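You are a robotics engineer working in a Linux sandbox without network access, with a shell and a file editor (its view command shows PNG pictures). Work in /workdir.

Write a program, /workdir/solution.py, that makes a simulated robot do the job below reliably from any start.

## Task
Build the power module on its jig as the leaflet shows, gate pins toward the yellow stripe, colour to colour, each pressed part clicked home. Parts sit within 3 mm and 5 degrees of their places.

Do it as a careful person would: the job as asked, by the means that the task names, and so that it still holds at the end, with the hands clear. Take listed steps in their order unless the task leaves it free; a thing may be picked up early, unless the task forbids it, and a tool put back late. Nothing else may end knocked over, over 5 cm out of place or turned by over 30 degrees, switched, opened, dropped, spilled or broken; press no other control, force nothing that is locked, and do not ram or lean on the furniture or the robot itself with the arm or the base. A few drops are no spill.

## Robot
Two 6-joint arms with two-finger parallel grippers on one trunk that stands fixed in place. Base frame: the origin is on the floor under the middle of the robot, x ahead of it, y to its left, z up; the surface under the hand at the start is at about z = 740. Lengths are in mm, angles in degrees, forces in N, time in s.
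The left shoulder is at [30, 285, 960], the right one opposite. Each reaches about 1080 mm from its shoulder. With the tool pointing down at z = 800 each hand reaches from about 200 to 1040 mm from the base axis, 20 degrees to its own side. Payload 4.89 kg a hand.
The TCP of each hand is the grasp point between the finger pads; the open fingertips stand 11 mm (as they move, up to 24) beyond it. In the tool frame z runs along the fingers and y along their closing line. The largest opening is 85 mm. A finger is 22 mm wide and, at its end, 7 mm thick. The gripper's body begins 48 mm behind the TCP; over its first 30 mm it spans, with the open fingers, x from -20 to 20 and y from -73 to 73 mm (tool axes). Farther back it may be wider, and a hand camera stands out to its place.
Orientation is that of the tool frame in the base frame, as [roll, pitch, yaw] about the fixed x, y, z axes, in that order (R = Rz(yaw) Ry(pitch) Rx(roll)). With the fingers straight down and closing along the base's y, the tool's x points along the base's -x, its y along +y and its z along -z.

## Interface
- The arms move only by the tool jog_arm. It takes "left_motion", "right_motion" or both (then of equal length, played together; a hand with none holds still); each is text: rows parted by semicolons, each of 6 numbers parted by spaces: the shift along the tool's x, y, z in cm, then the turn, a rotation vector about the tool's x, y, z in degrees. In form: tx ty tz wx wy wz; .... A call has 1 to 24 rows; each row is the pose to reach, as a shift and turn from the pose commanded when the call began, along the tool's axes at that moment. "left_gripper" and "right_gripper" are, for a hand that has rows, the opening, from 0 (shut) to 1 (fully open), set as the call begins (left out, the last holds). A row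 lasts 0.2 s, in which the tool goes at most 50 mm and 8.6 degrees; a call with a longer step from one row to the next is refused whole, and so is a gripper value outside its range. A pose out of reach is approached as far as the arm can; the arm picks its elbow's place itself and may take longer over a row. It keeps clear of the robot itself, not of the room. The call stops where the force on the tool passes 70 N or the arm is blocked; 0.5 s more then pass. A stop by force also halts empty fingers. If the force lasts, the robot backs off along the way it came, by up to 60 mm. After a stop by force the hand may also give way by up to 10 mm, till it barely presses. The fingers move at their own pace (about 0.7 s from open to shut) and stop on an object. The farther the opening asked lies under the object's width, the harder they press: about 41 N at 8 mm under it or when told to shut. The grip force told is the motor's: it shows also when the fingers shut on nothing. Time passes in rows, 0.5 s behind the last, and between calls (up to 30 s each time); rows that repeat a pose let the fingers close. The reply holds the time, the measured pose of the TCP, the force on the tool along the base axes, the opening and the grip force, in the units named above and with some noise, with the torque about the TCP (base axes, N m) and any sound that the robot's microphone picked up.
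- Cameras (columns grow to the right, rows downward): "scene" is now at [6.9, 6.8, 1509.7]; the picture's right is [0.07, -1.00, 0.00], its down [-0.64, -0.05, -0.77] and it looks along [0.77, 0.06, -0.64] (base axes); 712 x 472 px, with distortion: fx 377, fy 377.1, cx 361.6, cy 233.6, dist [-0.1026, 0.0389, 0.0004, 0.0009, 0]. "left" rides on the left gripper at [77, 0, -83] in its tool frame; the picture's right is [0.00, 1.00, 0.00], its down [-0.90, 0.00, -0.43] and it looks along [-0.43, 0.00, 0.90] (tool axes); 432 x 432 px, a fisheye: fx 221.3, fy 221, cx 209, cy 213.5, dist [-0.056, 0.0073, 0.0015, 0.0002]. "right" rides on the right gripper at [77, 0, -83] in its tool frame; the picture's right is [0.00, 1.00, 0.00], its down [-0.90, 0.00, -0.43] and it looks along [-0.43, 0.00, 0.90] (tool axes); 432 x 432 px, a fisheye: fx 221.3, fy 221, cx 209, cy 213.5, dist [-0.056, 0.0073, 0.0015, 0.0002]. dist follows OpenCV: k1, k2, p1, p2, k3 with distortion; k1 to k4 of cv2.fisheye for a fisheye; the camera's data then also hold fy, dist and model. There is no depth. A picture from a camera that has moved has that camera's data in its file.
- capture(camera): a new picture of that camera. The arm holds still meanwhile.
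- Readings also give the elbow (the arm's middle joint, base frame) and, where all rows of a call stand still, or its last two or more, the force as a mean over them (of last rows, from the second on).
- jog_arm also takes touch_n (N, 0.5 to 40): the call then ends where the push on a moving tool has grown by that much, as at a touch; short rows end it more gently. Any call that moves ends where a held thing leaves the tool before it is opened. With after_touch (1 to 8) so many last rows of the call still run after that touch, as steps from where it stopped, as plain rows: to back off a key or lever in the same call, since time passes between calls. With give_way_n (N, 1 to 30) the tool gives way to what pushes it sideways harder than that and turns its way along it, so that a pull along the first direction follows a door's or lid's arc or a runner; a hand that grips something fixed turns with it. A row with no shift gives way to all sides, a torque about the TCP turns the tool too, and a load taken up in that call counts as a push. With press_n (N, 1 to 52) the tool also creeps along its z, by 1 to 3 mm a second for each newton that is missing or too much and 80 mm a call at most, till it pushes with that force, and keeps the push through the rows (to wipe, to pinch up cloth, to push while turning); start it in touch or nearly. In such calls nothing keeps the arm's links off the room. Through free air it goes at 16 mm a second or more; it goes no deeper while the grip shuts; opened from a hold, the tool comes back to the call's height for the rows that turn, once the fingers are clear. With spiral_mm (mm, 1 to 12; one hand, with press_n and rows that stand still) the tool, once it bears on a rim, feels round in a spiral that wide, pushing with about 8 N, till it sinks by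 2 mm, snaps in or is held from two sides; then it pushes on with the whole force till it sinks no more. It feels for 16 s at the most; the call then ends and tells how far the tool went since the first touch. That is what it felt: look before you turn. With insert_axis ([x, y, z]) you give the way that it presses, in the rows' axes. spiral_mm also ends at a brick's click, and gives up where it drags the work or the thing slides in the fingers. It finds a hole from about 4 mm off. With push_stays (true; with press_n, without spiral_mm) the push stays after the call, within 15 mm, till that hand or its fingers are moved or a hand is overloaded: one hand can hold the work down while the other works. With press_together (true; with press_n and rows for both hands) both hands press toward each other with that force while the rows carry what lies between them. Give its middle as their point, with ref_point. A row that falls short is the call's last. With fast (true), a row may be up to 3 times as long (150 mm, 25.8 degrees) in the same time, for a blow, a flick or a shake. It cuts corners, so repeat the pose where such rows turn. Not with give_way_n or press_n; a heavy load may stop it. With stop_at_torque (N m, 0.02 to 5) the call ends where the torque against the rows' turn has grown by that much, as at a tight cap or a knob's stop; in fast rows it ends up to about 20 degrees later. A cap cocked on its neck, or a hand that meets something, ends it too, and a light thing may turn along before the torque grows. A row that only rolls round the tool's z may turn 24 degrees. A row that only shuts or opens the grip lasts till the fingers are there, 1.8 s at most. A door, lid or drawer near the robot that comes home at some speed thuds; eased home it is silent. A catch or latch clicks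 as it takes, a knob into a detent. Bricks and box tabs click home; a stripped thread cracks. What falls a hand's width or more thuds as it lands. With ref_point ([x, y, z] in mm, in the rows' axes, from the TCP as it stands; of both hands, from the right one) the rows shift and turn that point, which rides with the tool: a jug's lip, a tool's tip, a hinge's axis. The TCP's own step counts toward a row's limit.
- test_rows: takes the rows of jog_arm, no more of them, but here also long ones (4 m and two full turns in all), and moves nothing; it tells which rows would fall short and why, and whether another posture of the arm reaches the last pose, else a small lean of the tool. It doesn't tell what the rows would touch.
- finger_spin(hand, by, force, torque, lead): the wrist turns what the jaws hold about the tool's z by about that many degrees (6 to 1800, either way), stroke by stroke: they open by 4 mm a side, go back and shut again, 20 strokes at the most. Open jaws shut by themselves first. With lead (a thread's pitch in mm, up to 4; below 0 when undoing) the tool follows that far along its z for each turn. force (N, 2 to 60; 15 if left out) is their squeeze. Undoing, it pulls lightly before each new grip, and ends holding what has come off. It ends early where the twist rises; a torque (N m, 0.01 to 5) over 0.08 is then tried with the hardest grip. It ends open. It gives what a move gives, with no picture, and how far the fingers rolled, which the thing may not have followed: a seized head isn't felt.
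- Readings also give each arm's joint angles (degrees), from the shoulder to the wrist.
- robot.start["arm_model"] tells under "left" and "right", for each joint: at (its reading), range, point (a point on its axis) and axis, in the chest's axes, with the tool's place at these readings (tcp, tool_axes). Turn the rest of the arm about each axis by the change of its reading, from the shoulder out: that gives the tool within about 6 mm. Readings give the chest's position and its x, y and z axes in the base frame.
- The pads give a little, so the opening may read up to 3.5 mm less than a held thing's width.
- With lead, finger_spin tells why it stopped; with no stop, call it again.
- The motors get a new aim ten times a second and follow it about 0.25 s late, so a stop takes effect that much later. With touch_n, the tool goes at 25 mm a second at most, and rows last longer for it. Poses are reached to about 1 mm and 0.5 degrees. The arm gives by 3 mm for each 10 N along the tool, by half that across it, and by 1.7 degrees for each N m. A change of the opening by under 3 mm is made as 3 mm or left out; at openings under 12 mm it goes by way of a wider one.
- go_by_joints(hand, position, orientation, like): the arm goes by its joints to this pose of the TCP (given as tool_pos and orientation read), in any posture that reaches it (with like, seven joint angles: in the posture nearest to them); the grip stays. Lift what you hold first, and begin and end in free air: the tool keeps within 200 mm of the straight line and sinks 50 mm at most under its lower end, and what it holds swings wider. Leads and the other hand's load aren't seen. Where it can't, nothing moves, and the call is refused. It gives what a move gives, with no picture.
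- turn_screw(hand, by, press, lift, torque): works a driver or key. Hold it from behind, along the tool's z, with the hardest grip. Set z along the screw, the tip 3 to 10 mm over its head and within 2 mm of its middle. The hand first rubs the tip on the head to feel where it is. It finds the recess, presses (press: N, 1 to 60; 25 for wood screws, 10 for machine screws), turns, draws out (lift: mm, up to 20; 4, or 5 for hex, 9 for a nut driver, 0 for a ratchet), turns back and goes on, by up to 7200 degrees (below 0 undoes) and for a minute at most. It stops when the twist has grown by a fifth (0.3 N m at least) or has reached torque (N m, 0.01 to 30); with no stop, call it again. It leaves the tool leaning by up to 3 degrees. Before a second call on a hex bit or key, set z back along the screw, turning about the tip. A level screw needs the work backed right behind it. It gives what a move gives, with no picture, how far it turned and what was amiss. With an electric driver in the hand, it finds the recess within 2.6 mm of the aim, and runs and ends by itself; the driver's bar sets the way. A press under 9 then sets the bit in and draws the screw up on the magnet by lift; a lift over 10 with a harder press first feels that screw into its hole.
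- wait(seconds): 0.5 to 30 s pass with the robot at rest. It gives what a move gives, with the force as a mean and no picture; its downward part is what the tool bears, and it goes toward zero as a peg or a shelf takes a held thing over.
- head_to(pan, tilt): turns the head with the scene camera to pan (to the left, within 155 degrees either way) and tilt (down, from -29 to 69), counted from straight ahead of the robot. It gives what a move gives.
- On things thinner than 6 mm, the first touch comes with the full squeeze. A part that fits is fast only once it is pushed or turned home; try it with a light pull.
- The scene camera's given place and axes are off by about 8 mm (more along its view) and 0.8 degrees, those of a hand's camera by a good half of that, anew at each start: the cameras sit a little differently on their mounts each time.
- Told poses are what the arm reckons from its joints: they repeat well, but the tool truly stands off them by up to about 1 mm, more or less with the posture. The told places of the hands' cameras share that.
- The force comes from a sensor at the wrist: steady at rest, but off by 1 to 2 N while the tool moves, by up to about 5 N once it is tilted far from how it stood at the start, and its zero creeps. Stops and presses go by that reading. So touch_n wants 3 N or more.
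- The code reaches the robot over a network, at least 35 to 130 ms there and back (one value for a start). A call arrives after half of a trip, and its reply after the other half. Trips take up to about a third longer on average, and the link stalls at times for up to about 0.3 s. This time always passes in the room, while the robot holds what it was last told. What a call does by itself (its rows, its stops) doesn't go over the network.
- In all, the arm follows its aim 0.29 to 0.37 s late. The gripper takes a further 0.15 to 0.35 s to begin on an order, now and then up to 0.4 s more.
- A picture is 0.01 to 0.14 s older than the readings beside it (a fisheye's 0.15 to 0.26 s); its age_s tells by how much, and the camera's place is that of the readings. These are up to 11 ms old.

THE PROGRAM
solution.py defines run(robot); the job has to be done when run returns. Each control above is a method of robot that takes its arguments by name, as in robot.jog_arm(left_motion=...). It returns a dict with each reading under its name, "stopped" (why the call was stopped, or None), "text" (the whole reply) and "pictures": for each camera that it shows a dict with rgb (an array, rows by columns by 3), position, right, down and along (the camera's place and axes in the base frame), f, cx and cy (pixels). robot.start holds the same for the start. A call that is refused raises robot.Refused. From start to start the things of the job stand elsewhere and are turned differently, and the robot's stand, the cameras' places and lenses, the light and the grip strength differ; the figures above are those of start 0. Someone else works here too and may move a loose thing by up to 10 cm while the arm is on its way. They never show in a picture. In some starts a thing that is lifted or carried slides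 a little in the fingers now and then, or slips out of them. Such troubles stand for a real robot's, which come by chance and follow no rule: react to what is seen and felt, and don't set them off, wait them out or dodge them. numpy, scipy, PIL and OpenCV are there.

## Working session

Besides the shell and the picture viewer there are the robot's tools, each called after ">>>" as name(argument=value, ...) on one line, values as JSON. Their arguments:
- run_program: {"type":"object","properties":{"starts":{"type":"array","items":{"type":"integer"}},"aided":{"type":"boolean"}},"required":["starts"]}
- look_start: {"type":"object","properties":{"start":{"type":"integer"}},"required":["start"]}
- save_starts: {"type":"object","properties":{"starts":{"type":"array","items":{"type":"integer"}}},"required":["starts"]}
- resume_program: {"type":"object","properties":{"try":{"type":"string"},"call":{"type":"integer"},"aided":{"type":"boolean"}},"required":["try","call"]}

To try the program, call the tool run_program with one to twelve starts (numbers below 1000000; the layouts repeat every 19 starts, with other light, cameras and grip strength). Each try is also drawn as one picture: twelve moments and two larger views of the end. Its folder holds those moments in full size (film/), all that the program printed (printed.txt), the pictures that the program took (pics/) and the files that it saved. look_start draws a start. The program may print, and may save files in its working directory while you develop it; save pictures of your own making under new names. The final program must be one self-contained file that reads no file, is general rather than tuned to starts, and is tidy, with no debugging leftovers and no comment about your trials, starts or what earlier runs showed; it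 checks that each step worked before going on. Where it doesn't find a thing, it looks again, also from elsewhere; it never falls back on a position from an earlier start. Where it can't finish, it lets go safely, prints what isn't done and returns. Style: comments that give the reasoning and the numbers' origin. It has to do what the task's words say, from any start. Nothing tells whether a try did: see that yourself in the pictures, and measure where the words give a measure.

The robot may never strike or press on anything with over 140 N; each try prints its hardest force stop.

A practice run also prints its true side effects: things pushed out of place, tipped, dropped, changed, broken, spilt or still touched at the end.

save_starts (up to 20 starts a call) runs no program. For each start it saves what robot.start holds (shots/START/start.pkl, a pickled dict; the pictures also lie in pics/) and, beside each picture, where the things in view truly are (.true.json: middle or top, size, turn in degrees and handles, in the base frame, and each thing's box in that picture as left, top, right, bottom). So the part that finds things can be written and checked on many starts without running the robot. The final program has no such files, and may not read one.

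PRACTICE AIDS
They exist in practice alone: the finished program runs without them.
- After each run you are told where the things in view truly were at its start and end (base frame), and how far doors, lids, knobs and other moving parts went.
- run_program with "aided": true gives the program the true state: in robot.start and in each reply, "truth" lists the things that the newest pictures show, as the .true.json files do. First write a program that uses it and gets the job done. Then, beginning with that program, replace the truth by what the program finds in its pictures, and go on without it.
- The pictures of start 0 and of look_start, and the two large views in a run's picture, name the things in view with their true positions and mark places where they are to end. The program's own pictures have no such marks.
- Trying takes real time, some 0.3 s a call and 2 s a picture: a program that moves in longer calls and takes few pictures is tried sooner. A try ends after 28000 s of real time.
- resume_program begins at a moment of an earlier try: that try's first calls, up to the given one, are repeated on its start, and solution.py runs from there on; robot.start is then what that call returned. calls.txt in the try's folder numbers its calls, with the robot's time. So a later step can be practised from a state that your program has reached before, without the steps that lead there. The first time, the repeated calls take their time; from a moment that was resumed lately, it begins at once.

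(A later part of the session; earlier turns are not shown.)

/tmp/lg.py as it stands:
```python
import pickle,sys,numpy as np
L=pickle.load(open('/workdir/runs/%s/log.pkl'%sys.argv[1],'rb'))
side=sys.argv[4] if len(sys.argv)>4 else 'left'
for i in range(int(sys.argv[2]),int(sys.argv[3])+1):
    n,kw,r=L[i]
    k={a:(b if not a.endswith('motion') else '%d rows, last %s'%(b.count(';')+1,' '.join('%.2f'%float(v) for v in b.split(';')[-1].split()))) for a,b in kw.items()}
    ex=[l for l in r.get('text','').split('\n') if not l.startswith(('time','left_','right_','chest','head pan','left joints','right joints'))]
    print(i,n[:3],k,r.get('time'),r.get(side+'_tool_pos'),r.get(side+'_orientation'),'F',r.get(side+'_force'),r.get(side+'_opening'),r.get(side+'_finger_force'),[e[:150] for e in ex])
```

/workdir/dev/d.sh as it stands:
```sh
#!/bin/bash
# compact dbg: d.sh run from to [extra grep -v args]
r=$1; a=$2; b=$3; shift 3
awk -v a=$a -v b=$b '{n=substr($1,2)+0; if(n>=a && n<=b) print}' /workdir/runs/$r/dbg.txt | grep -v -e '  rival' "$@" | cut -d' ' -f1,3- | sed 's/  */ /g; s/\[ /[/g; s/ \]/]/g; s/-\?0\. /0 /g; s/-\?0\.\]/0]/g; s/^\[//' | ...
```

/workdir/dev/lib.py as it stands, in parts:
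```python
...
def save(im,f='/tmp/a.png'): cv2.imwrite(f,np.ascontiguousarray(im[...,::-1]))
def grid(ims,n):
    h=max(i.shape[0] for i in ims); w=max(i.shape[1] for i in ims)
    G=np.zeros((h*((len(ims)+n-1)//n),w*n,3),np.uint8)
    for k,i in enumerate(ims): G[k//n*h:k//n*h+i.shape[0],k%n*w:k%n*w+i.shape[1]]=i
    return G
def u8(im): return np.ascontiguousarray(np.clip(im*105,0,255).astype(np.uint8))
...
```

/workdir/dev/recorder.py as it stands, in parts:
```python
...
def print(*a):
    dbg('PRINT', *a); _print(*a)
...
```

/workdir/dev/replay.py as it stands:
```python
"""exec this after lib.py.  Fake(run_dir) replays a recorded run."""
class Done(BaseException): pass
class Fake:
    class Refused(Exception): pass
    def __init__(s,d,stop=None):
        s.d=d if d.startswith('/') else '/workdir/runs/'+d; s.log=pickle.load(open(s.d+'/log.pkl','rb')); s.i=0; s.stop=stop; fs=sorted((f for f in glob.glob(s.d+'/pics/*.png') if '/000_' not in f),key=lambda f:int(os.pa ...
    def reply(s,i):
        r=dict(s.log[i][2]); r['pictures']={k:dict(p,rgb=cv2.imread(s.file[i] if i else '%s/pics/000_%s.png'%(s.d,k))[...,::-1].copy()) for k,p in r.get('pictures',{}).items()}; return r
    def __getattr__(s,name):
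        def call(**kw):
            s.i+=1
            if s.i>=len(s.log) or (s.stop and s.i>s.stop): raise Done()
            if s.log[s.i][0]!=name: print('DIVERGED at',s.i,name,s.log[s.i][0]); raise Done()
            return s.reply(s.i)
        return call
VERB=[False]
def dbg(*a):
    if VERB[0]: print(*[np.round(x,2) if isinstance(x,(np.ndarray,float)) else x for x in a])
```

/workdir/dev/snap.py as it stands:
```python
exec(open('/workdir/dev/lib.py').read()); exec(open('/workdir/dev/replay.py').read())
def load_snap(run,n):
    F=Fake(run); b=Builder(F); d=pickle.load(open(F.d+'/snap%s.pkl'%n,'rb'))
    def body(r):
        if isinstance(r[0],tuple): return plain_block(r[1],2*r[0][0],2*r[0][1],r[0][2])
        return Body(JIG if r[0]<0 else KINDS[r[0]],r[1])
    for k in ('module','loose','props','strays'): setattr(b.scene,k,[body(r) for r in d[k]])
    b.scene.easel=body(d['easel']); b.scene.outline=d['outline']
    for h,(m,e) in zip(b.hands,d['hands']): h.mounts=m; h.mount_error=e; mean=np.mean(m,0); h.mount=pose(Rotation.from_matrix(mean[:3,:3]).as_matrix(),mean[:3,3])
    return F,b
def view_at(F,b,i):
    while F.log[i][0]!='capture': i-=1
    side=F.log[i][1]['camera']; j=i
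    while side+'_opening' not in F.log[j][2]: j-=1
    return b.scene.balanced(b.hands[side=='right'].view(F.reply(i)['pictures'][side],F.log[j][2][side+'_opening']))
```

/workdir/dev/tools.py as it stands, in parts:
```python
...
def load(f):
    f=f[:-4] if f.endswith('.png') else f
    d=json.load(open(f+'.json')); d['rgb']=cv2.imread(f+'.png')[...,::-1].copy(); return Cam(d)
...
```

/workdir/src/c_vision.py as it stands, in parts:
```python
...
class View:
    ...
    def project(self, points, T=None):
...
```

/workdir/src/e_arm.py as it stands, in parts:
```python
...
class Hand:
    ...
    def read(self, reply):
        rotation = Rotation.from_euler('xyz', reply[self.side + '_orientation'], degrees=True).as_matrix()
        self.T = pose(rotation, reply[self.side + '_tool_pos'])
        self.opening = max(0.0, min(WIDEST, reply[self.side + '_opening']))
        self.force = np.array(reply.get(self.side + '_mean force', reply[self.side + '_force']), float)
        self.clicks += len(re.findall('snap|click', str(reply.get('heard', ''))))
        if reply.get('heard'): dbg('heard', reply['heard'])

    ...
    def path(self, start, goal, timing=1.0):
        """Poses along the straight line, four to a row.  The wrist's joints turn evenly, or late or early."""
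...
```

View /tmp/a.png

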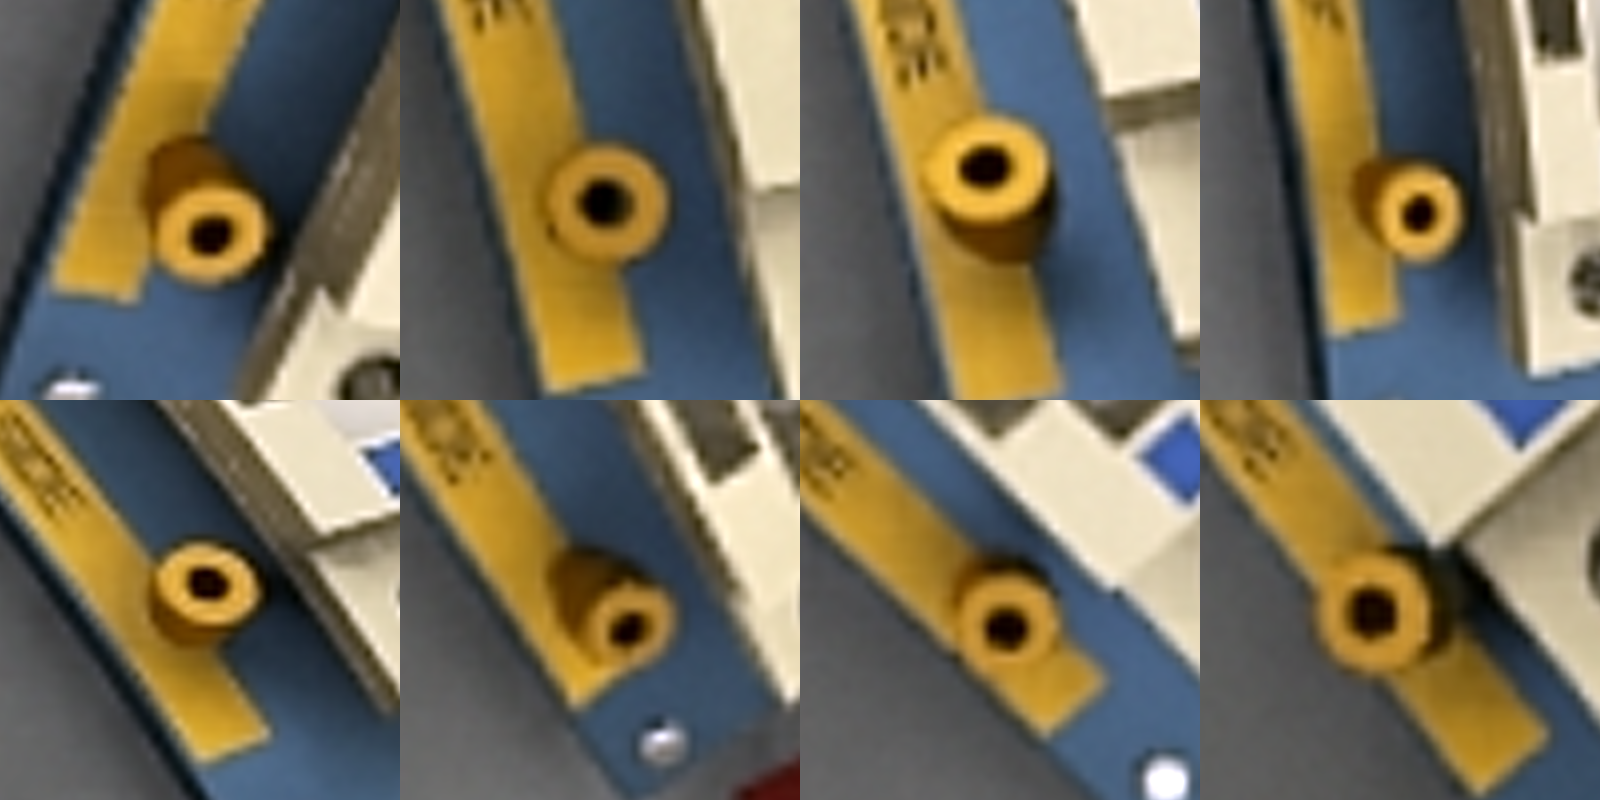

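```bash
cd /workdir; grep -n PRINT runs/017_start15/dbg.txt | cut -c1-120; grep -n ===== runs/017_start15/dbg.txt; dev/d.sh 017_start15 215 400 -e found -e dropped -e stray | head -90
```

```text
242:[120 255s] PRINT the bushing does not lie as it seemed to
367:[266 529s] PRINT the bushing does not lie as it seemed to
384:[289 584s] PRINT the bushing does not lie as it seemed to
488:[390 785s] PRINT Stopped: the bushing could not be fitted. Not fitted: bushing, substrate, substrate, substrate, red
199:[56 96s] ===== 0 baseplate
211:[77 165s] ===== 1 frame
223:[100 208s] ===== 2 bushing
273:[163 333s] ===== 3 bushing
300:[199 401s] ===== 4 bushing
339:[249 494s] ===== 5 bushing
217 plan bushing stops 1 left w 13.8 lean 45.0 45.0 to [700 -28. 740.05] merit 3.02 24
219 hover fit True [1.18] 1.68 [701.89 -27.52 746.9]
221 at grasp False [-0.08 0.23 -0.3] [0.06 0.1 -0.06]
227 set down True 0.38 [0.9 -1.1 2.5]
229 plan bushing stops 0 left w 13.8 lean 0.0 0.0 to [804.41 37.42 763.] merit 2.14 2
232 plan bushing stops 0 left w 13.8 lean 0.0 0.0 to [804.41 37.42 763.] merit 2.14 2
234 hover fit True [1.39 0.87] 1.83 [699.8 -27.05 749.05]
236 at grasp False [-0.03 -0.44 0.34] [0 0.2 -0.25]
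240 module 0.88 [0.38 0.39 0] 0.01
242 feel [0.27 -0.23 2.25] F [0.6 -0.2 0.8] o 13.5
248 heard snap
248 press 30 True 2.42 1.42 [-5.86 3.17 23.91] lean 0 1.0 clicks 1
249 ===== 5 bushing
250 plan drag left [704.45 134.76 749.05] [4. 0 0] 0.0
253 plan drag left [704.61 135.27 749.05] [4. 0 0] 0.0
259 plan drag left [708.61 135.27 749.05] [4. 0 0] 0.0
261 plan bushing stops 0 right w 13.8 lean 0.0 0.0 to [836.32 -138.27 763.] merit 2.14 2
264 plan bushing stops 0 right w 13.8 lean 0.0 0.0 to [836.32 -138.27 763.] merit 2.14 2
266 hover fit True [0.87 1.23] 1.41 [705.18 134.64 749.05]
266 PRINT the bushing does not lie as it seemed to
274 survey 10 3 [705.18 134.64 749.05] 45
274 located bushing [1.01 1. 1. 0.62 0.62 0.62] [707.19 135.51 740.33] [0.11 0.11 0.99]
274 -> 1.01 True [707.19 135.51 740.33] -28.32
274 plan bushing stops 1 right w 13.8 lean 7.5 1.62 to [712. 116. 740.05] merit 4.55 25
278 at grasp False [0.24 0.44 0.34] [0.05 0 -0.15]
283 set down False -2.99 [0.6 0.8 -0.7]
285 plan bushing stops 0 right w 13.8 lean 0.0 0.0 to [836.32 -138.27 763.] merit 2.14 2
287 plan bushing stops 0 right w 13.8 lean 0.0 0.0 to [836.32 -138.27 763.] merit 2.14 2
289 hover fit True [0.88 1.38] 1.82 [709.63 115.53 749.05]
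289 PRINT the bushing does not lie as it seemed to
297 survey 10 3 [709.63 115.53 749.05] 45
297 located bushing [1.41 1.41 1. 1. 1. 0.58] [710.19 116.04 749.32] [-0.04 0 -1.]
297 -> 1.41 False [710.35 116.02 749.05] -30.45
297 plan drag left [710.35 116.02 749.05] [4. 0 0] 0.0
303 plan drag left [714.35 116.02 749.05] [4. 0 0] 0.0
305 plan drag left [710.54 115.7 749.05] [4. 0 0] 0.0
311 plan drag left [714.54 115.7 749.05] [4. 0 0] 0.0
313 plan drag left [711.08 116.18 749.05] [4. 0 0] 0.0
319 plan drag left [715.08 116.18 749.05] [4. 0 0] 0.0
321 plan drag left [710.86 115.62 749.05] [4. 0 0] 0.0
327 plan drag left [714.86 115.62 749.05] [4. 0 0] 0.0
329 plan drag left [711.13 116.11 749.05] [4. 0 0] 0.0
335 plan drag left [715.13 116.11 749.05] [4. 0 0] 0.0
337 plan drag left [711.55 115.97 749.05] [4. 0 0] 0.0
343 plan drag left [715.55 115.97 749.05] [4. 0 0] 0.0
345 plan drag left [711.63 115.66 749.05] [4. 0 0] 0.0
351 plan drag left [715.63 115.66 749.05] [4. 0 0] 0.0
353 plan drag left [712.19 115.58 749.05] [4. 0 0] 0.0
359 plan drag left [716.19 115.58 749.05] [4. 0 0] 0.0
361 plan drag left [711.92 115.59 749.05] [4. 0 0] 0.0
367 plan drag left [715.92 115.59 749.05] [4. 0 0] 0.0
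369 plan drag left [712.77 115.72 749.05] [4. 0 0] 0.0
375 plan drag left [716.77 115.72 749.05] [4. 0 0] 0.0
377 plan drag left [712.83 115.66 749.05] [4. 0 0] 0.0
383 plan drag left [716.83 115.66 749.05] [4. 0 0] 0.0
385 plan drag left [713.36 115.94 749.05] [4. 0 0] 0.0
390 PRINT Stopped: the bushing could not be fitted. Not fitted: bushing, substrate, substrate, substrate, red terminal, blue terminal, header, header,
393 cpu 95.6
```

```bash
cd /workdir; grep -e 'found bushing' runs/017_start15/dbg.txt | head -8 | cut -c1-100; dev/d.sh 017_start15 100 215 -e found -e dropped -e stray | grep -v -e module -e feel -e heard -e 'press ' | head -70; python3 - <<'E'
import json
for f in ['scene']:
    d=json.load(open('/workdir/shots/15/pics/000_%s.true.json'%f)) if __import__('os').path.exists('/workdir/shots/15/pics/000_%s.true.json'%f) else None
    print([ (t['name'],t.get('middle')) for t in (d if isinstance(d,list) else d.get('things',[])) if 'bush' in t['name']] if d else None)
E
```

```text
[56 96s]   found bushing 1.39 [705.56  62.9  746.9 ]
[56 96s]   found bushing 1.47 [ 906.02 -209.1   746.9 ]
[56 96s]   found bushing 1.45 [789.69  90.25 746.9 ]
[56 96s]   found bushing 1.45 [ 683.93 -382.64  746.9 ]
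[103 218s]   found bushing 1.59 [704.27  62.54 746.9 ]
[118 249s]   found bushing 1.65 [700.42  55.34 749.05]
[129 274s]   found bushing 1.18 [704.45 134.76 749.05]
[131 280s]   found bushing 1.44 [788.91  89.85 746.9 ]
100 ===== 2 bushing
100 plan bushing stops 1 right w 13.8 lean 45.0 45.0 to [700 56. 740.05] merit 2.37 18
103 plan bushing stops 1 right w 13.8 lean 45.0 45.0 to [700 56. 740.05] merit 2.44 18
105 hover fit True [1.32] 1.75 [704.44 62.37 746.9]
107 at grasp False [-0.24 0.12 0.1] [-0.01 0.1 0.31]
113 set down True -0.32 [1.1 0 -0.4]
115 plan bushing stops 0 left w 13.8 lean 0.0 0.0 to [836.18 38.51 763.] merit 2.14 2
118 plan bushing stops 0 left w 13.8 lean 0.0 0.0 to [836.18 38.51 763.] merit 2.14 2
120 hover fit True [-0.27 -0.29] -0.99 [700.42 55.35 749.05]
120 PRINT the bushing does not lie as it seemed to
127 survey 10 3 [700.42 55.35 749.05] 45
127 located bushing [0.25 0.24 0.24 0.24 0.22 0.22] [749.21 -7.67 820.08] [-0.58 0.11 0.81]
129 plan bushing stops 1 left w 13.8 lean 37.5 52.5 to [772. 140 740.05] merit 2.38 20
131 plan bushing stops 1 left w 13.8 lean 37.5 52.5 to [772. 140 740.05] merit 2.21 20
133 hover fit True [1.25] 1.65 [788.87 90.1 746.9]
135 at grasp False [-0.08 -0.03 -0.33] [0.07 -0.3 -0.04]
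142 set down True 0.2 [-0.1 -1.5 1.]
144 plan bushing stops 0 left w 13.8 lean 0.0 0.0 to [836.18 38.51 763.] merit 2.14 2
146 plan bushing stops 0 left w 13.8 lean 0.0 0.0 to [836.18 38.51 763.] merit 2.14 2
148 hover fit True [1.41 0.92] 1.84 [772.55 140.67 749.05]
150 at grasp False [-0.06 0.27 0.04] [0 0 -0.03]
163 ===== 3 bushing
164 plan bushing stops 1 right w 13.8 lean 45.0 45.0 to [712. -328. 740.05] merit 2.81 24
167 plan bushing stops 1 right w 13.8 lean 45.0 45.0 to [712. -328. 740.05] merit 2.81 25
169 hover fit True [1.35] 1.88 [683.44 -382.88 746.9]
171 at grasp False [0.51 0.01 0.14] [-0.19 0 0.19]
177 set down True 0.02 [1. -1.5 -0.7]
179 plan bushing stops 0 right w 13.8 lean 0.0 0.0 to [804.6 -137.39 763.] merit 2.14 2
181 plan bushing stops 0 right w 13.8 lean 0.0 0.0 to [804.6 -137.39 763.] merit 2.14 2
183 hover fit True [1.41 1.01] 1.84 [711.68 -327.68 749.05]
185 at grasp False [0.2 -0.27 0.14] [0.1 0 -0.15]
192 spiral [-0.2, -0.8, 0.1] | stopped in r [-0.39 0.61 1.89] F [0.21 0.94 6.29] o 14.1
199 ===== 4 bushing
200 plan bushing stops 2 right w 13.8 lean 0.0 0.0 to [704.5 -35.79 746.9] merit 5.09 168
202 plan bushing stops 2 right w 13.8 lean 0.0 0.0 to [704.5 -35.79 746.9] merit 5.09 168
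204 hover fit True [1.2] 1.63 [905.89 -209.08 746.9]
206 at grasp False [-0.48 -0.13 -0.51] [-0.2 0.3 -0.05]
212 set down True -0.1 [0.2 1.1 0]
214 plan bushing stops 1 left w 13.8 lean 45.0 45.0 to [700 -28. 740.05] merit 3.02 24
[('corner bushing', None), ('corner bushing', None), ('corner bushing', None), ('corner bushing', None)]
```

```bash
cd /workdir; cat /tmp/v2.py | head -30; cat > /tmp/c1.py <<'E'
exec(open('/workdir/dev/snap.py').read())
def crops2(run,snap,items,half=25,size=300,n=5):
    F,b=load_snap(run,snap); ims=[]
    for call,p in items:
        v=view_at(F,b,call); c=v.project(np.array(p,float)); k=size/2/half; M=np.array([[k,0,size/2-k*c[0]],[0,k,size/2-k*c[1]]])
        im=u8(cv2.warpAffine(v.image,M,(size,size),flags=cv2.INTER_CUBIC)); cv2.putText(im,str(call),(3,15),0,.5,(255,255,0),1,cv2.LINE_AA); ims.append(im)
    save(grid(ims,n))
E
python3 - <<'E'
exec(open('/tmp/c1.py').read())
crops2('017_start15',2,[(103,(704,62,747)),(105,(704,62,747)),(118,(700,55,749)),(120,(700,55,749)),(120,(704,135,749)),(122,(704,135,749)),(127,(704,135,749)),(129,(704,135,749)),(266,(704,135,749)),(274,(705,135,749))])
E
```

```text
exec(open('/workdir/dev/lib.py').read()); exec(open('/workdir/dev/replay.py').read())
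def crops(run,calls,pt,half=30,size=300,gain=1.6):
    F=Fake(run); out=[]
    for i,p in zip(calls,pt):
        while F.log[i][0]!='capture': i-=1
        side=F.log[i][1]['camera']; pic=F.reply(i)['pictures'][side]
        v=View(pic,told_pose(pic)); c=v.project(np.array([p],float))[0]; k=size/2/half
        im=cv2.warpAffine(v.image,np.array([[k,0,size/2-k*c[0]],[0,k,size/2-k*c[1]]]),(size,size),flags=cv2.INTER_CUBIC)
        im=np.ascontiguousarray(np.clip(im*gain,0,255).astype(np.uint8)); cv2.putText(im,str(i),(3,15),0,.5,(255,255,0)); out.append(im)
    return out
if __name__=='__main__':
    save(grid(crops('012_start4',[499,541,583,655],[(712,-328,755),(730,-87,750),(753,-220,750),(724,-76,755)])+crops('012_start2',[466,520,560,610],[(724,-268,755),(760,-328,755),(760,-328,755),(760,-328,755)]),4))
```

View /tmp/a.png

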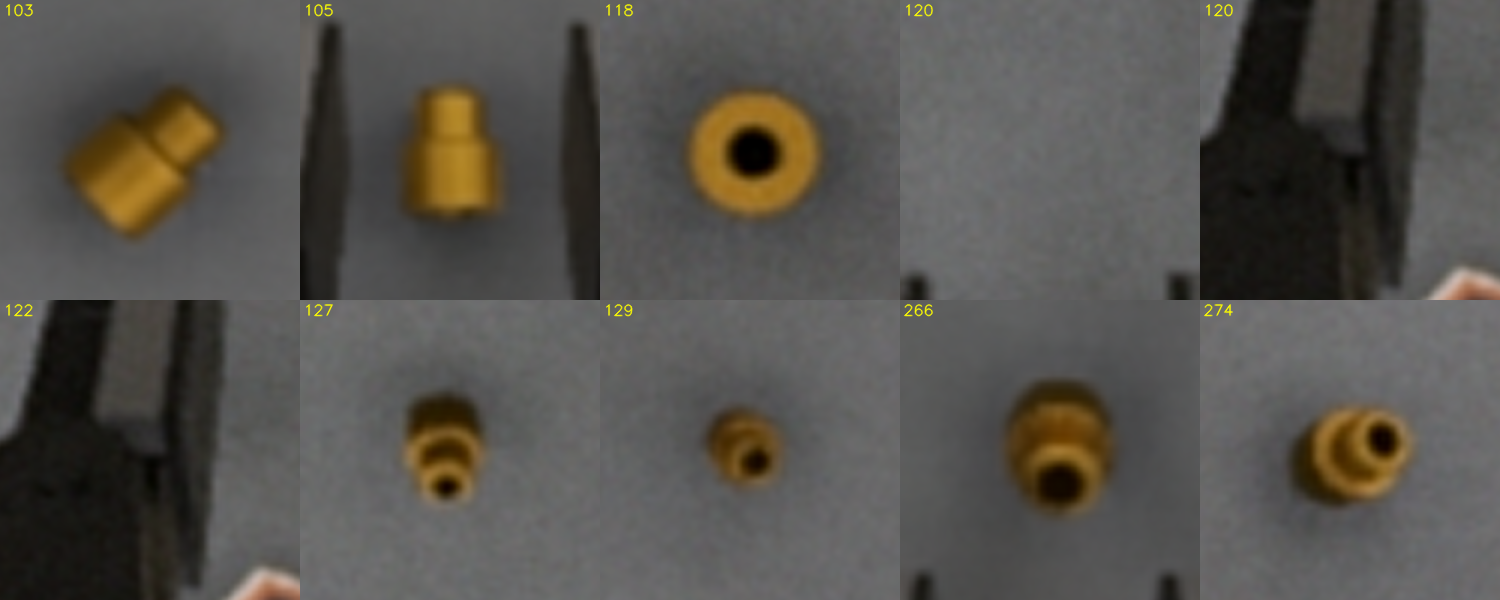

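```bash
cd /workdir; grep -n ===== runs/017_start9/dbg.txt | tail -3; dev/d.sh 017_start9 490 560 -e dropped -e stray | head -40; python3 /tmp/lg.py 017_start9 497 506 right | cut -c1-200
```

```text
354:[352 592s] ===== 11 header
374:[388 659s] ===== 12 header
394:[424 716s] ===== 13 header
491 found header 1.31 [1044.28 -216.15 743.5]
491 PRINT the header is no longer where it was
492 plan drag right [1044.28 -216.15 743.5] [-36.77 -36.77 0] 30.0
494 found header 1.54 [1044.18 -216.45 743.5]
494 plan drag right [1044.18 -216.45 743.5] [-36.77 -36.77 0] 30.0
499 PRINT the fingertips missed the header
508 survey 11 3 [1044.18 -216.45 743.5] 45
508 located header [1.14 1.14 1.14 1.14 1.1 1.1] [1044.31 -216.47 742.62] [-0.01 -1. -0.01]
508 -> 1.14 False [1044.12 -216.45 743.5] -1.82
508 plan drag right [1044.12 -216.45 743.5] [-36.77 -36.77 0] 30.0
515 plan header stops 2 right w 26.0 lean 15.0 15.0 to [705.5 -100.74 743.5] merit 1.95 110
517 found header 1.36 [1043.7 -216.71 743.5]
517 PRINT the header is no longer where it was
518 plan drag right [1043.7 -216.71 743.5] [-36.77 -36.77 0] 30.0
521 found header 1.55 [1043.64 -216.64 743.5]
521 plan drag right [1043.64 -216.64 743.5] [-36.77 -36.77 0] 30.0
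528 plan header stops 2 right w 26.0 lean 15.0 15.0 to [705.5 -100.74 743.5] merit 1.96 110
530 found header 1.3 [1043.08 -216.96 743.5]
530 PRINT the header is no longer where it was
531 plan drag right [1043.08 -216.96 743.5] [-36.77 -36.77 0] 30.0
533 found header 1.59 [1043.53 -216.62 743.5]
533 plan drag right [1043.53 -216.62 743.5] [-36.77 -36.77 0] 30.0
541 plan header stops 2 right w 26.0 lean 15.0 15.0 to [705.5 -100.74 743.5] merit 1.96 110
543 found header 1.33 [1042. -217.35 743.5]
543 PRINT the header is no longer where it was
544 plan drag right [1042. -217.35 743.5] [-33.94 -33.94 0] 30.0
546 found header 1.54 [1041.95 -216.92 743.5]
546 plan drag right [1041.95 -216.92 743.5] [-33.94 -33.94 0] 30.0
554 plan header stops 2 right w 26.0 lean 15.0 15.0 to [705.5 -100.74 743.5] merit 1.95 110
556 found header 1.36 [1041.91 -217.12 743.5]
556 PRINT the header is no longer where it was
556 PRINT Stopped: the header could not be fitted. Not fitted: header, lid, orange cover, green cover, yellow cover, shorting bar
559 cpu 103.63
497 jog {'right_motion': '2 rows, last 0.00 0.49 0.85 -0.00 -0.01 0.05'} 870.3 [1038.8, -214.1, 812.3] [-150.0, 0.0, -78.1] F [1.5, -0.4, -0.9] 0.0 26.2 []
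498 jog {'touch_n': 3.5, 'right_motion': '8 rows, last 0.00 1.65 2.86 -0.00 0.00 0.01'} 872.6 [1038.6, -214.2, 779.4] [-150.0, 0.0, -78.1] F [1.0, -0.6, -0.5] 0.0 26.5 []
499 jog {'touch_n': 3.5, 'right_motion': '10 rows, last -0.00 0.59 1.05 0.00 0.00 0.01'} 875.2 [1038.9, -214.2, 769.3] [-149.9, 0.0, -78.1] F [0.4, -0.7, 2.8] 0.0 26.4 []
500 jog {'right_motion': '2 rows, last -0.00 -3.04 -5.25 0.00 -0.00 0.00'} 876.2 [1039.0, -214.5, 827.1] [-150.1, 0.0, -78.1] F [1.7, -0.2, -1.3] 0.0 26.0 []
501 jog {'right_motion': '2 rows, last 0.03 -2.70 -4.66 -0.09 -0.00 -0.01'} 877.3 [1039.1, -214.5, 881.9] [-150.1, 0.0, -78.1] F [1.5, -0.5, -1.0] 0.0 26.9 []
502 jog {'right_motion': '7 rows, last -9.65 5.96 -3.43 -17.38 16.87 -38.15', 'right_gripper': 0.23529411764705882} 879.3 [952.1, -134.2, 882.3] [-176.5, -27.6, -45.9] F [1.7, -1.1, -0.9] 19.9 0.1 []
503 jog {'right_motion': '3 rows, last -3.06 0.36 5.79 0.02 0.06 -0.01'} 880.5 [952.0, -134.1, 816.6] [-176.4, -27.5, -46.1] F [1.0, -1.7, -1.0] 19.9 0.0 []
504 cap {'camera': 'right'} None None None F None None None ['taken']
505 jog {'right_motion': '6 rows, last 6.07 2.61 -2.39 6.31 -22.70 -13.37', 'right_gripper': 0.23529411764705882} 882.4 [962.0, -184.3, 864.7] [-174.8, -6.1, -30.0] F [0.7, -0.4, -0.5] 19.9 0.0 []
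506 cap {'camera': 'right'} None None None F None None None ['taken']
```

```bash
cd /workdir; grep -n ===== runs/017_start6/dbg.txt | tail -2; a=$(grep '===== 18' runs/017_start6/dbg.txt | sed 's/\[\([0-9]*\).*/\1/'); dev/d.sh 017_start6 $a $((a+85)) -e dropped -e stray | head -50; echo; a=$(grep '===== 18' runs/017_start12/dbg.txt | sed 's/\[\([0-9]*\).*/\1/'); dev/d.sh 017_start12 $a $((a+85)) -e dropped -e stray -e review| head -40
```

```text
527:[618 1145s] ===== 17 yellow cover
555:[654 1210s] ===== 18 shorting bar
654 ===== 18 shorting bar
654 plan shorting bar stops 0 right w 11.0 lean 0.0 0.0 to [797.42 99.22 788.] merit 2.06 2
656 found shorting bar 1.69 [939.51 -261.04 746.]
656 plan shorting bar stops 0 right w 11.0 lean 0.0 0.0 to [797.42 99.22 788.] merit 2.06 2
658 hover fit True [1.43] 1.91 [939.95 -259.74 746.]
660 at grasp False [-0.07 -0.25 -0.5] [0.1 -0.1 0.13]
666 in hand 0.75 [-1.94 0 3.43] [0 0 0]
666 module 0.92 [-0.5 0.91 0] 0.18
668 feel [0.16 -0.08 3.69] F [-1.3 -0.4 1.2] o 10.8
673 press 30 False -4.28 -4.28 [-0.7 -0.5 0.6] lean 0 5.0 clicks 0
676 press 50 False -3.58 -3.58 [-0.5 -0.3 0] lean 0 5.0 clicks 0
679 press 50 False -4.28 -4.28 [-0.7 0.2 0.2] lean 0 5.0 clicks 0
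680 PRINT the shorting bar is not home
687 survey 3 3 [796.91 100.06 794.] 45
687 located shorting bar [1.25 1.25 1.25 1.25 0.95 0.95] [721.03 78.51 745.41] [0 -0.21 0.98]
687 -> 1.25 True [721.03 78.51 745.41] -66.61
687 plan shorting bar stops 1 left w 11.0 lean 14.17 7.5 to [700 -100 740] merit 4.46 17
691 at grasp True [0.32 0.37 -2.04] [0.15 -0.13 0.04]
697 set down False -1.9 [-0.6 1.6 3.3]
699 plan shorting bar stops 0 left w 11.0 lean 0.0 0.0 to [796.91 100.06 788.] merit 2.23 2
701 found shorting bar 1.24 [699.91 -99. 746.]
701 plan shorting bar stops 0 left w 11.0 lean 0.0 0.0 to [796.91 100.06 788.] merit 2.23 2
704 hover fit True [1.21] 1.74 [700.52 -98.72 746.]
706 at grasp False [0.51 0.49 0.6] [0.1 -0.3 0.16]
711 in hand 0.67 [0.5 0 -3.86] [0 0 0]
711 module 0.93 [-0.21 0.01 0] -0.1
713 feel [0.6 -0.49 11.26] F [-0.1 -0.5 1.1] o 12.1
714 spiral [-2.4, 0.4, -0.4] [-0.01 -2.47 10.66] F [-0.23 -0.39 7.71] o 12.1
718 in hand 0.64 [-0.22 0 -0.84] [0 0 0]
718 module 0.93 [-0.02 0.12 0] 0.01
720 feel [0.5 -0.24 11.6] F [-0.2 -0.7 0.8] o 12.1
721 spiral [-0.1, 3.0, -0.3] [-2.53 0.06 11.4] F [-0.27 -0.46 7.78] o 12.1
721 PRINT the shorting bar does not go into its seat
726 set down True 4.3 [-0.4 -0.3 0.4]
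728 plan shorting bar stops 0 left w 11.0 lean 0.0 0.0 to [796.68 100.21 788.] merit 0.23 2
730 found shorting bar 1.24 [700.24 -102.44 746.]
730 plan shorting bar stops 0 left w 11.0 lean 0.0 0.0 to [796.68 100.21 788.] merit 0.23 2
732 hover fit True [1.14] 1.77 [701.12 -100.43 746.]
734 at grasp False [-0.16 -0.33 0] [-0.1 0.2 -0.12]
739 in hand 0.54 [0.25 0 -2.27] [0 0 0]
739 module 0.95 [-0.34 -0.04 0] -0.01

743 ===== 18 shorting bar
743 plan shorting bar stops 0 left w 11.0 lean 0.0 0.0 to [848.19 150.41 788.] merit 2.23 2
745 found shorting bar 1.68 [741.55 30.12 746.]
745 plan shorting bar stops 0 left w 11.0 lean 0.0 0.0 to [848.19 150.41 788.] merit 2.23 2
747 hover fit True [1.42] 1.9 [742.87 29.63 746.]
749 at grasp False [-0.02 0.07 -0.3] [0.2 0 0.07]
753 in hand 0.88 [-1.31 0 4.77] [0 0 0]
753 module 1.0 [-0.09 0.2 0] 0.2
755 feel [0.23 -0.22 2.43] F [-0.3 0.4 1.] o 10.8
760 press 30 False -3.98 -3.98 [-0.1 0.1 0.7] lean 0 5.0 clicks 0
763 press 50 False -3.98 -3.98 [0.2 0.1 0.8] lean 0 5.0 clicks 0
766 press 50 False -3.98 -3.98 [0 0 0.4] lean 0 5.0 clicks 0
767 PRINT the shorting bar is not home
773 survey 3 3 [848.1 150.52 794.] 45
773 located shorting bar [1.31 1.31 1.31 1.31 1.28 1.28] [803.68 148.36 746.04] [0.01 0.09 1.]
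773 -> 1.35 False [803.15 148.43 746.] -89.48
773 plan shorting bar stops 1 left w 11.0 lean 18.0 18.0 to [760 356. 740] merit 0.45 17
776 at grasp False [0.65 -0.72 0.16] [0 -0.2 -0.04]
781 set down True 0.64 [-0.7 -0.1 0.9]
783 plan shorting bar stops 0 left w 11.0 lean 0.0 0.0 to [848.1 150.52 788.] merit 2.23 2
786 found shorting bar 1.68 [757.85 354.87 746.]
786 plan shorting bar stops 0 left w 11.0 lean 0.0 0.0 to [848.1 150.52 788.] merit 2.23 2
789 hover fit True [1.41] 1.89 [757.59 354.71 746.]
791 at grasp False [0.48 -0.05 0.5] [0 -0.3 -0.17]
796 in hand 0.88 [-0.66 0 3.66] [0 0 0]
796 module 0.98 [0.02 0.06 0] -0.0
798 feel [-0.44 0.02 -1.65] F [-0.5 1. 1.6] o 10.8
804 heard snap
804 press 30 True 2.02 0.82 [-5.96 1.78 23.92] lean 0 5.0 clicks 1
807 module 0.94 [-0.12 -0.51 0] -0.11
807 PRINT The module is built.
808 cpu 119.36
```

```bash
cd /workdir; for r in runs/01[67]_start*; do a=$(grep '===== 18' $r/dbg.txt 2>/dev/null| sed 's/\[\([0-9]*\).*/\1/'); [ -n "$a" ] && echo $(basename $r) $(dev/d.sh $(basename $r) $a $((a+45)) | grep -e 'in hand' -e ' feel' -e spiral| head -3 | sed 's/F \[[^]]*\]//; s/\[0 0 0\]//' | cut -d' ' -f2-); done; cat > /tmp/b1.py <<'E'
exec(open('/tmp/c1.py').read())
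ims=[]
for run,call in (('017_start6',666),('017_start12',753),('017_start6',711)):
    F,b=load_snap(run,18); v=view_at(F,b,call)
    ims.append(u8(cv2.resize(v.image[40:400,90:330],None,fx=2,fy=2,interpolation=cv2.INTER_CUBIC)))
F,b=load_snap('017_start6',18)
for call,p in ((687,(721,78,745)),):
    v=view_at(F,b,call); c=v.project(np.array(p,float)).astype(int)
    ims.append(u8(cv2.resize(v.image[max(0,c[1]-80):c[1]+80,max(0,c[0]-60):c[0]+60],None,fx=4,fy=4,interpolation=cv2.INTER_CUBIC)))
save(grid(ims,4))
E
python3 /tmp/b1.py
```

```text
016_start11 in hand 0.91 [-0.48 0 0.33] feel [0.22 0.7 0.87] o 10.9
016_start14 in hand 0.76 [-1.96 0 1.12] feel [-0.06 -0.16 0.57] o 10.9
016_start16 in hand 0.88 [-0.57 0 1.77] feel [-0.09 -0.13 5.23] o 10.8 spiral [0.6, 1.0, -6.6] | heard: snap | [-0.68 0.57 -1.67] o 10.8
016_start20 in hand 0.79 [0.63 0 2.97] feel [-0.12 0.34 -1.58] o 10.8
016_start22 in hand 0.67 [0.37 0 -1.02] feel [-0.27 0.37 2.52] o 10.9
017_start10 in hand 0.89 [0.45 0 2.84] feel [0.11 0.27 0.31] o 10.7
017_start12 in hand 0.88 [-1.31 0 4.77] feel [0.23 -0.22 2.43] o 10.8
017_start13 in hand 0.88 [2.62 0 0.38] feel [0.13 -0.5 6.91] o 10.8 spiral [-0.3, 1.9, -6.9] | heard: snap [-2.22 -0.8 -0.29] o 10.8
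017_start17 in hand 0.77 [-0.14 0 0.91] feel [-0.47 -0.79 5.86] o 10.9 spiral [0.1, -0.1, -0.5] | heard: snap [-0.32 -0.3 -0.87] o 10.9
017_start18 in hand 0.92 [-1.04 0 1.26] feel [-0.05 0.43 0.28] o 10.8
017_start5 in hand 0.7 [-0.38 0 -0.61] feel [-0.02 -0.03 1.82] o 10.8
017_start6 in hand 0.75 [-1.94 0 3.43] feel [0.16 -0.08 3.69] o 10.8
017_start7 in hand 0.48 [0.05 0 2.41] in hand 0.87 [0.55 0 0.4] feel [0.13 -0.27 -0.19] o 11.2
017_start8 in hand 0.88 [-0.98 0 0.39] feel [-0.55 -0.49 0.71] o 10.8
```

View /tmp/a.png

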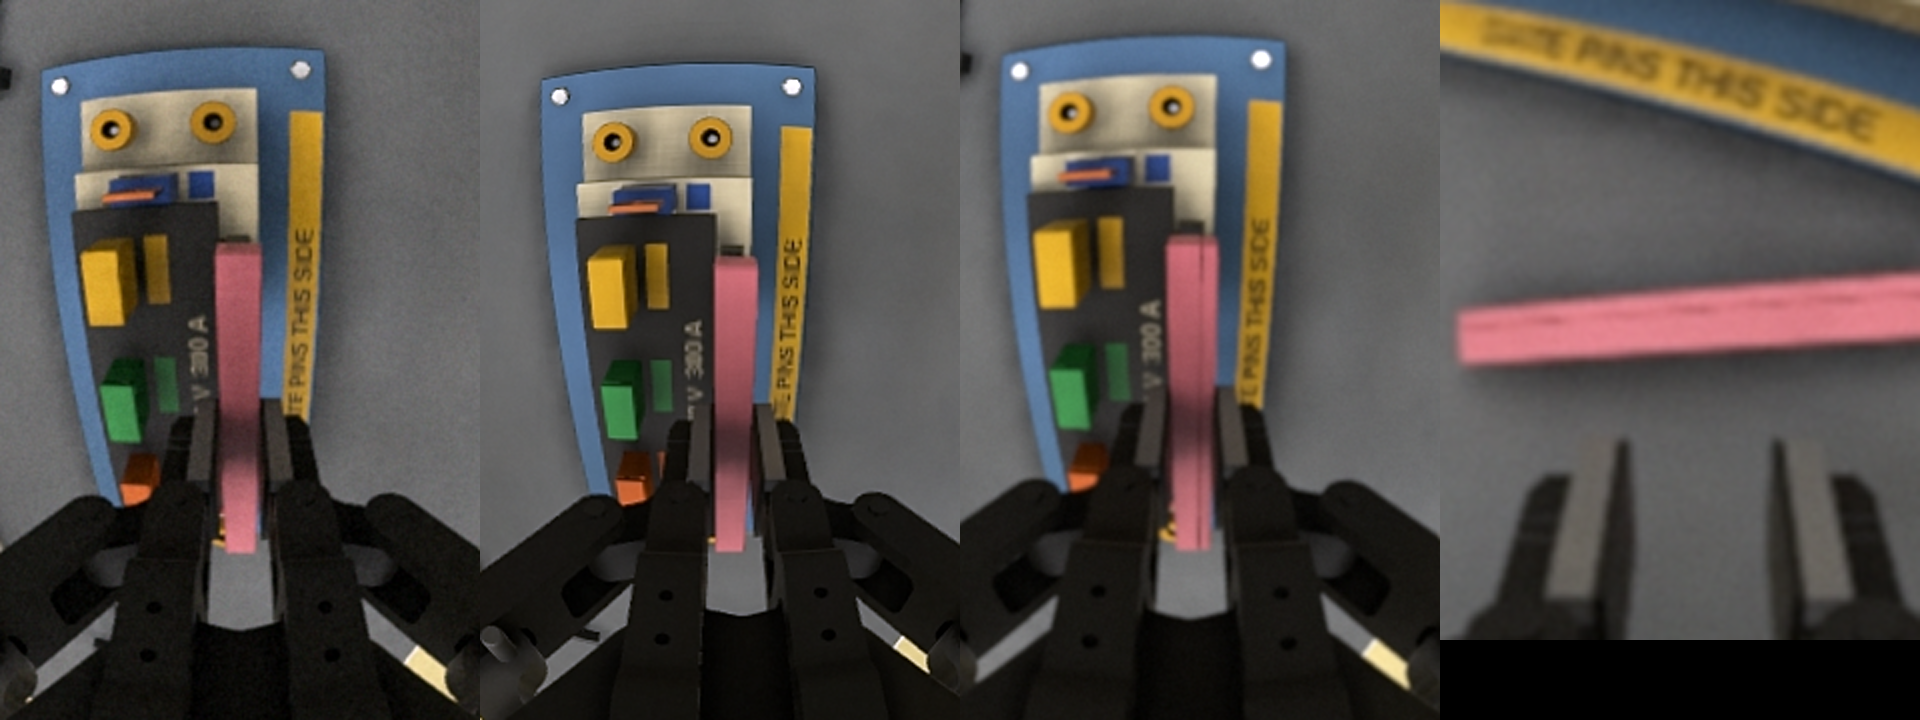

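```bash
cd /workdir; for n in 0 1 14; do echo "== $n"; for r in runs/017_start*; do [ -f $r/dbg.txt ] || continue; awk -v n=$n '/=====/{on=($4==n)} on' $r/dbg.txt | grep -e 'in hand' -e ' feel' -e spiral -e ' press' -e PRINT | cut -d' ' -f3- | sed 's/F \[[^]]*\]//; s/  */ /g; s/\[ /[/g; s/ \]/]/g; s/-\?0\. /0 /g; s/-\?0\.\]/0]/g; s/spiral.*| \[/spiral [/; s/ o [0-9.]*//; s/press \([0-9]*\) \(True\|False\) \([-0-9.]*\) \([-0-9.]*\).*/P \3 \4/; s/PRINT the//' | tr '\n' ' ' | cut -c1-260; echo " <$(basename $r | cut -c10-)>"; done; done
```

```text
== 0
in hand 0.93 [-0.46 -0.05 1.14] [-0.11 0.09 0.23]  feel [-0.05 0.07 -1.04]  P -0.98 -0.98 
 <10>
in hand 0.93 [0.17 -0.02 1.26] [-0.2 0.46 -0.15]  feel [-0.6 0.13 16.24]  spiral [-0.8, 0.8, -2.1] [-1.1 -0.74 -3.36]  P 0.72 0.72 
 <12>
in hand 0.9 [-0.35 -0.33 1.28] [-0.26 0.24 -0.12]  feel [-0.08 -0.31 16.43]  spiral [-0.2, -1.6, -1.3] [1.03 -0.51 -2.57]  P -0.28 -0.38 
 <13>
in hand 0.95 [-0.29 -0.02 1.13] [0.14 0.14 0.19]  feel [-0.09 0.07 -0.93]  P 1.32 1.22 
 <15>
in hand 0.92 [0.22 0.01 1.39] [-0.08 0.29 -0.11]  feel [0.07 0.21 -1.19]  P -0.48 -0.48 
 <17>
in hand 0.92 [-0.53 -0.03 1.08] [-0.1 0.07 0.04]  feel [0.11 0.38 16.92]  spiral [-0.2, -0.5, -1.0] | stopped in r [0.32 -0.01 -1.98]  P -0.38 -0.48 
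 <18>
in hand 0.91 [0.01 -0.18 1.33] [-0.2 0.26 -0.19]  feel [0.22 0.2 -0.83]  P -0.48 -0.58 
 <5>
in hand 0.94 [-0.38 0.2 1.05] [-0.21 0.08 -0.01]  feel [-0.04 -0.2 -1.05]  P -0.38 -0.48 
 <6>
in hand 0.91 [0.39 0.07 1.21] [-0.2 0.35 -0.15]  feel [0.25 -0.06 -1.21]  P 0.22 0.12 
 <7>
in hand 0.89 [0.04 -0.09 1.58] [-0.28 0.34 0.04]  feel [0.01 0.08 -1.68]  P -0.18 -0.28 
 <8>
in hand 0.88 [-0.15 -0.14 1.39] [-0.76 0.45 0.23]  feel [0.2 0.18 -0.88]  P -0.28 -0.38 
 <9>
== 1
in hand 0.83 [-0.24 -0.01 -0.23] [0.31 0.02 0]  feel [0.09 0.11 0.03]  P -0.98 -0.98 
 <10>
in hand 0.85 [-0.2 -0.13 -0.28] [0.52 0 -0.16]  feel [0.15 -0.1 -0.12]  P 0.72 0.62 
 <12>
in hand 0.86 [-0.17 -0.47 0.21] [0.55 0.36 0.21]  feel [-0.21 -0.24 0.29]  P -0.18 -0.28 
 <13>
in hand 0.87 [-0.43 0.02 -0.16] [0.38 0.12 -0.11]  feel [-0.16 0.41 0.07]  P 1.12 1.12 
 <15>
in hand 0.88 [0.07 0.02 -0.19] [0.43 0.04 0.06]  feel [0.43 0.54 0.09]  P -0.38 -0.38 
 <17>
in hand 0.85 [-0.44 -0.02 -0.34] [0.65 0.04 -0.02]  feel [0.58 0.52 0.04]  P -0.38 -0.48 
 <18>
in hand 0.88 [-0.46 -0.19 -0.01] [0.35 0.37 -0.06]  feel [0.11 0.63 -0.49]  P -0.28 -0.38 
 <5>
in hand 0.86 [-0.4 0.33 0.32] [-0.73 0.4 -0.11]  feel [-0.03 0.55 -0.92]  P -0.28 -0.38 
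 <6>
in hand 0.9 [-0.17 0.04 -0.26] [0.5 0.17 -0.03]  feel [0.83 -0.03 -0.14]  P 0.32 0.32 
 <7>
in hand 0.92 [-0.1 -0.05 0.01] [0.24 0.13 0.18]  feel [0.3 0.36 -0.41]  P -0.38 -0.38 
 <8>
in hand 0.9 [-0.13 -0.22 -0.02] [0.73 0.23 0.11]  feel [0.64 0.56 -0.28]  P -0.28 -0.38 
 <9>
== 14
 lid does not lie as it seemed to  lid slipped out of the fingers in hand 0.82 [-0.46 -0.02 0.69] [0.49 -0.02 -0.18]  feel [0.38 -0.16 0.85]  P 0.62 -0.88 
 <10>
 fingers did not get hold of the lid as they should  fingers did not get hold of the lid as they should  fingers did not get hold of the lid as they should in hand 0.81 [-0.58 -0.03 0.33] [0.89 0.15 0.28]  feel [0.3 0.15 1.1]  P 2.02 0.72 
 <12>
in hand 0.78 [-0.1 -0.13 0.74] [-0.68 0.15 0.12]  feel [0.17 0.1 0.91]  P 1.62 0.32 
 <13>
 <15>
 fingers did not get hold of the lid as they should  fingers did not get hold of the lid as they should  fingers did not get hold of the lid as they should in hand 0.78 [-0.39 -0.13 0.65] [-1.29 -0.08 -0.05]  feel [-0.13 0.78 1.29]  P 1.42 0.22 
 <17>
PRINT no way was found to take the lid in hand 0.84 [-0.47 0.13 0.61] [0.45 0.1 0.34]  feel [-0.17 0.19 0.79]  P 0.92 -0.38 
 <18>
in hand 0.77 [0.16 -0.23 0.56] [-1.19 0.01 -0.01]  feel [0.21 0.19 1.15]  P 1.62 0.32 
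 <5>
 lid does not lie as it seemed to in hand 0.81 [-0.8 0.37 1.17] [0.51 0.14 -0.14]  feel [0.54 0.7 0.18]  P 1.12 -0.28 
 <6>
in hand 0.82 [-0.4 -0.12 0.95] [-0.11 -0.1 0.43]  feel [-0.05 0.01 6.65]  P 1.12 -0.08 
 <7>
 lid does not lie as it seemed to in hand 0.79 [-0.69 -0.13 0.74] [0.47 0.01 -0.15]  feel [-0.57 0.68 1.06]  P 1.12 -0.18 
 <8>
 <9>
```

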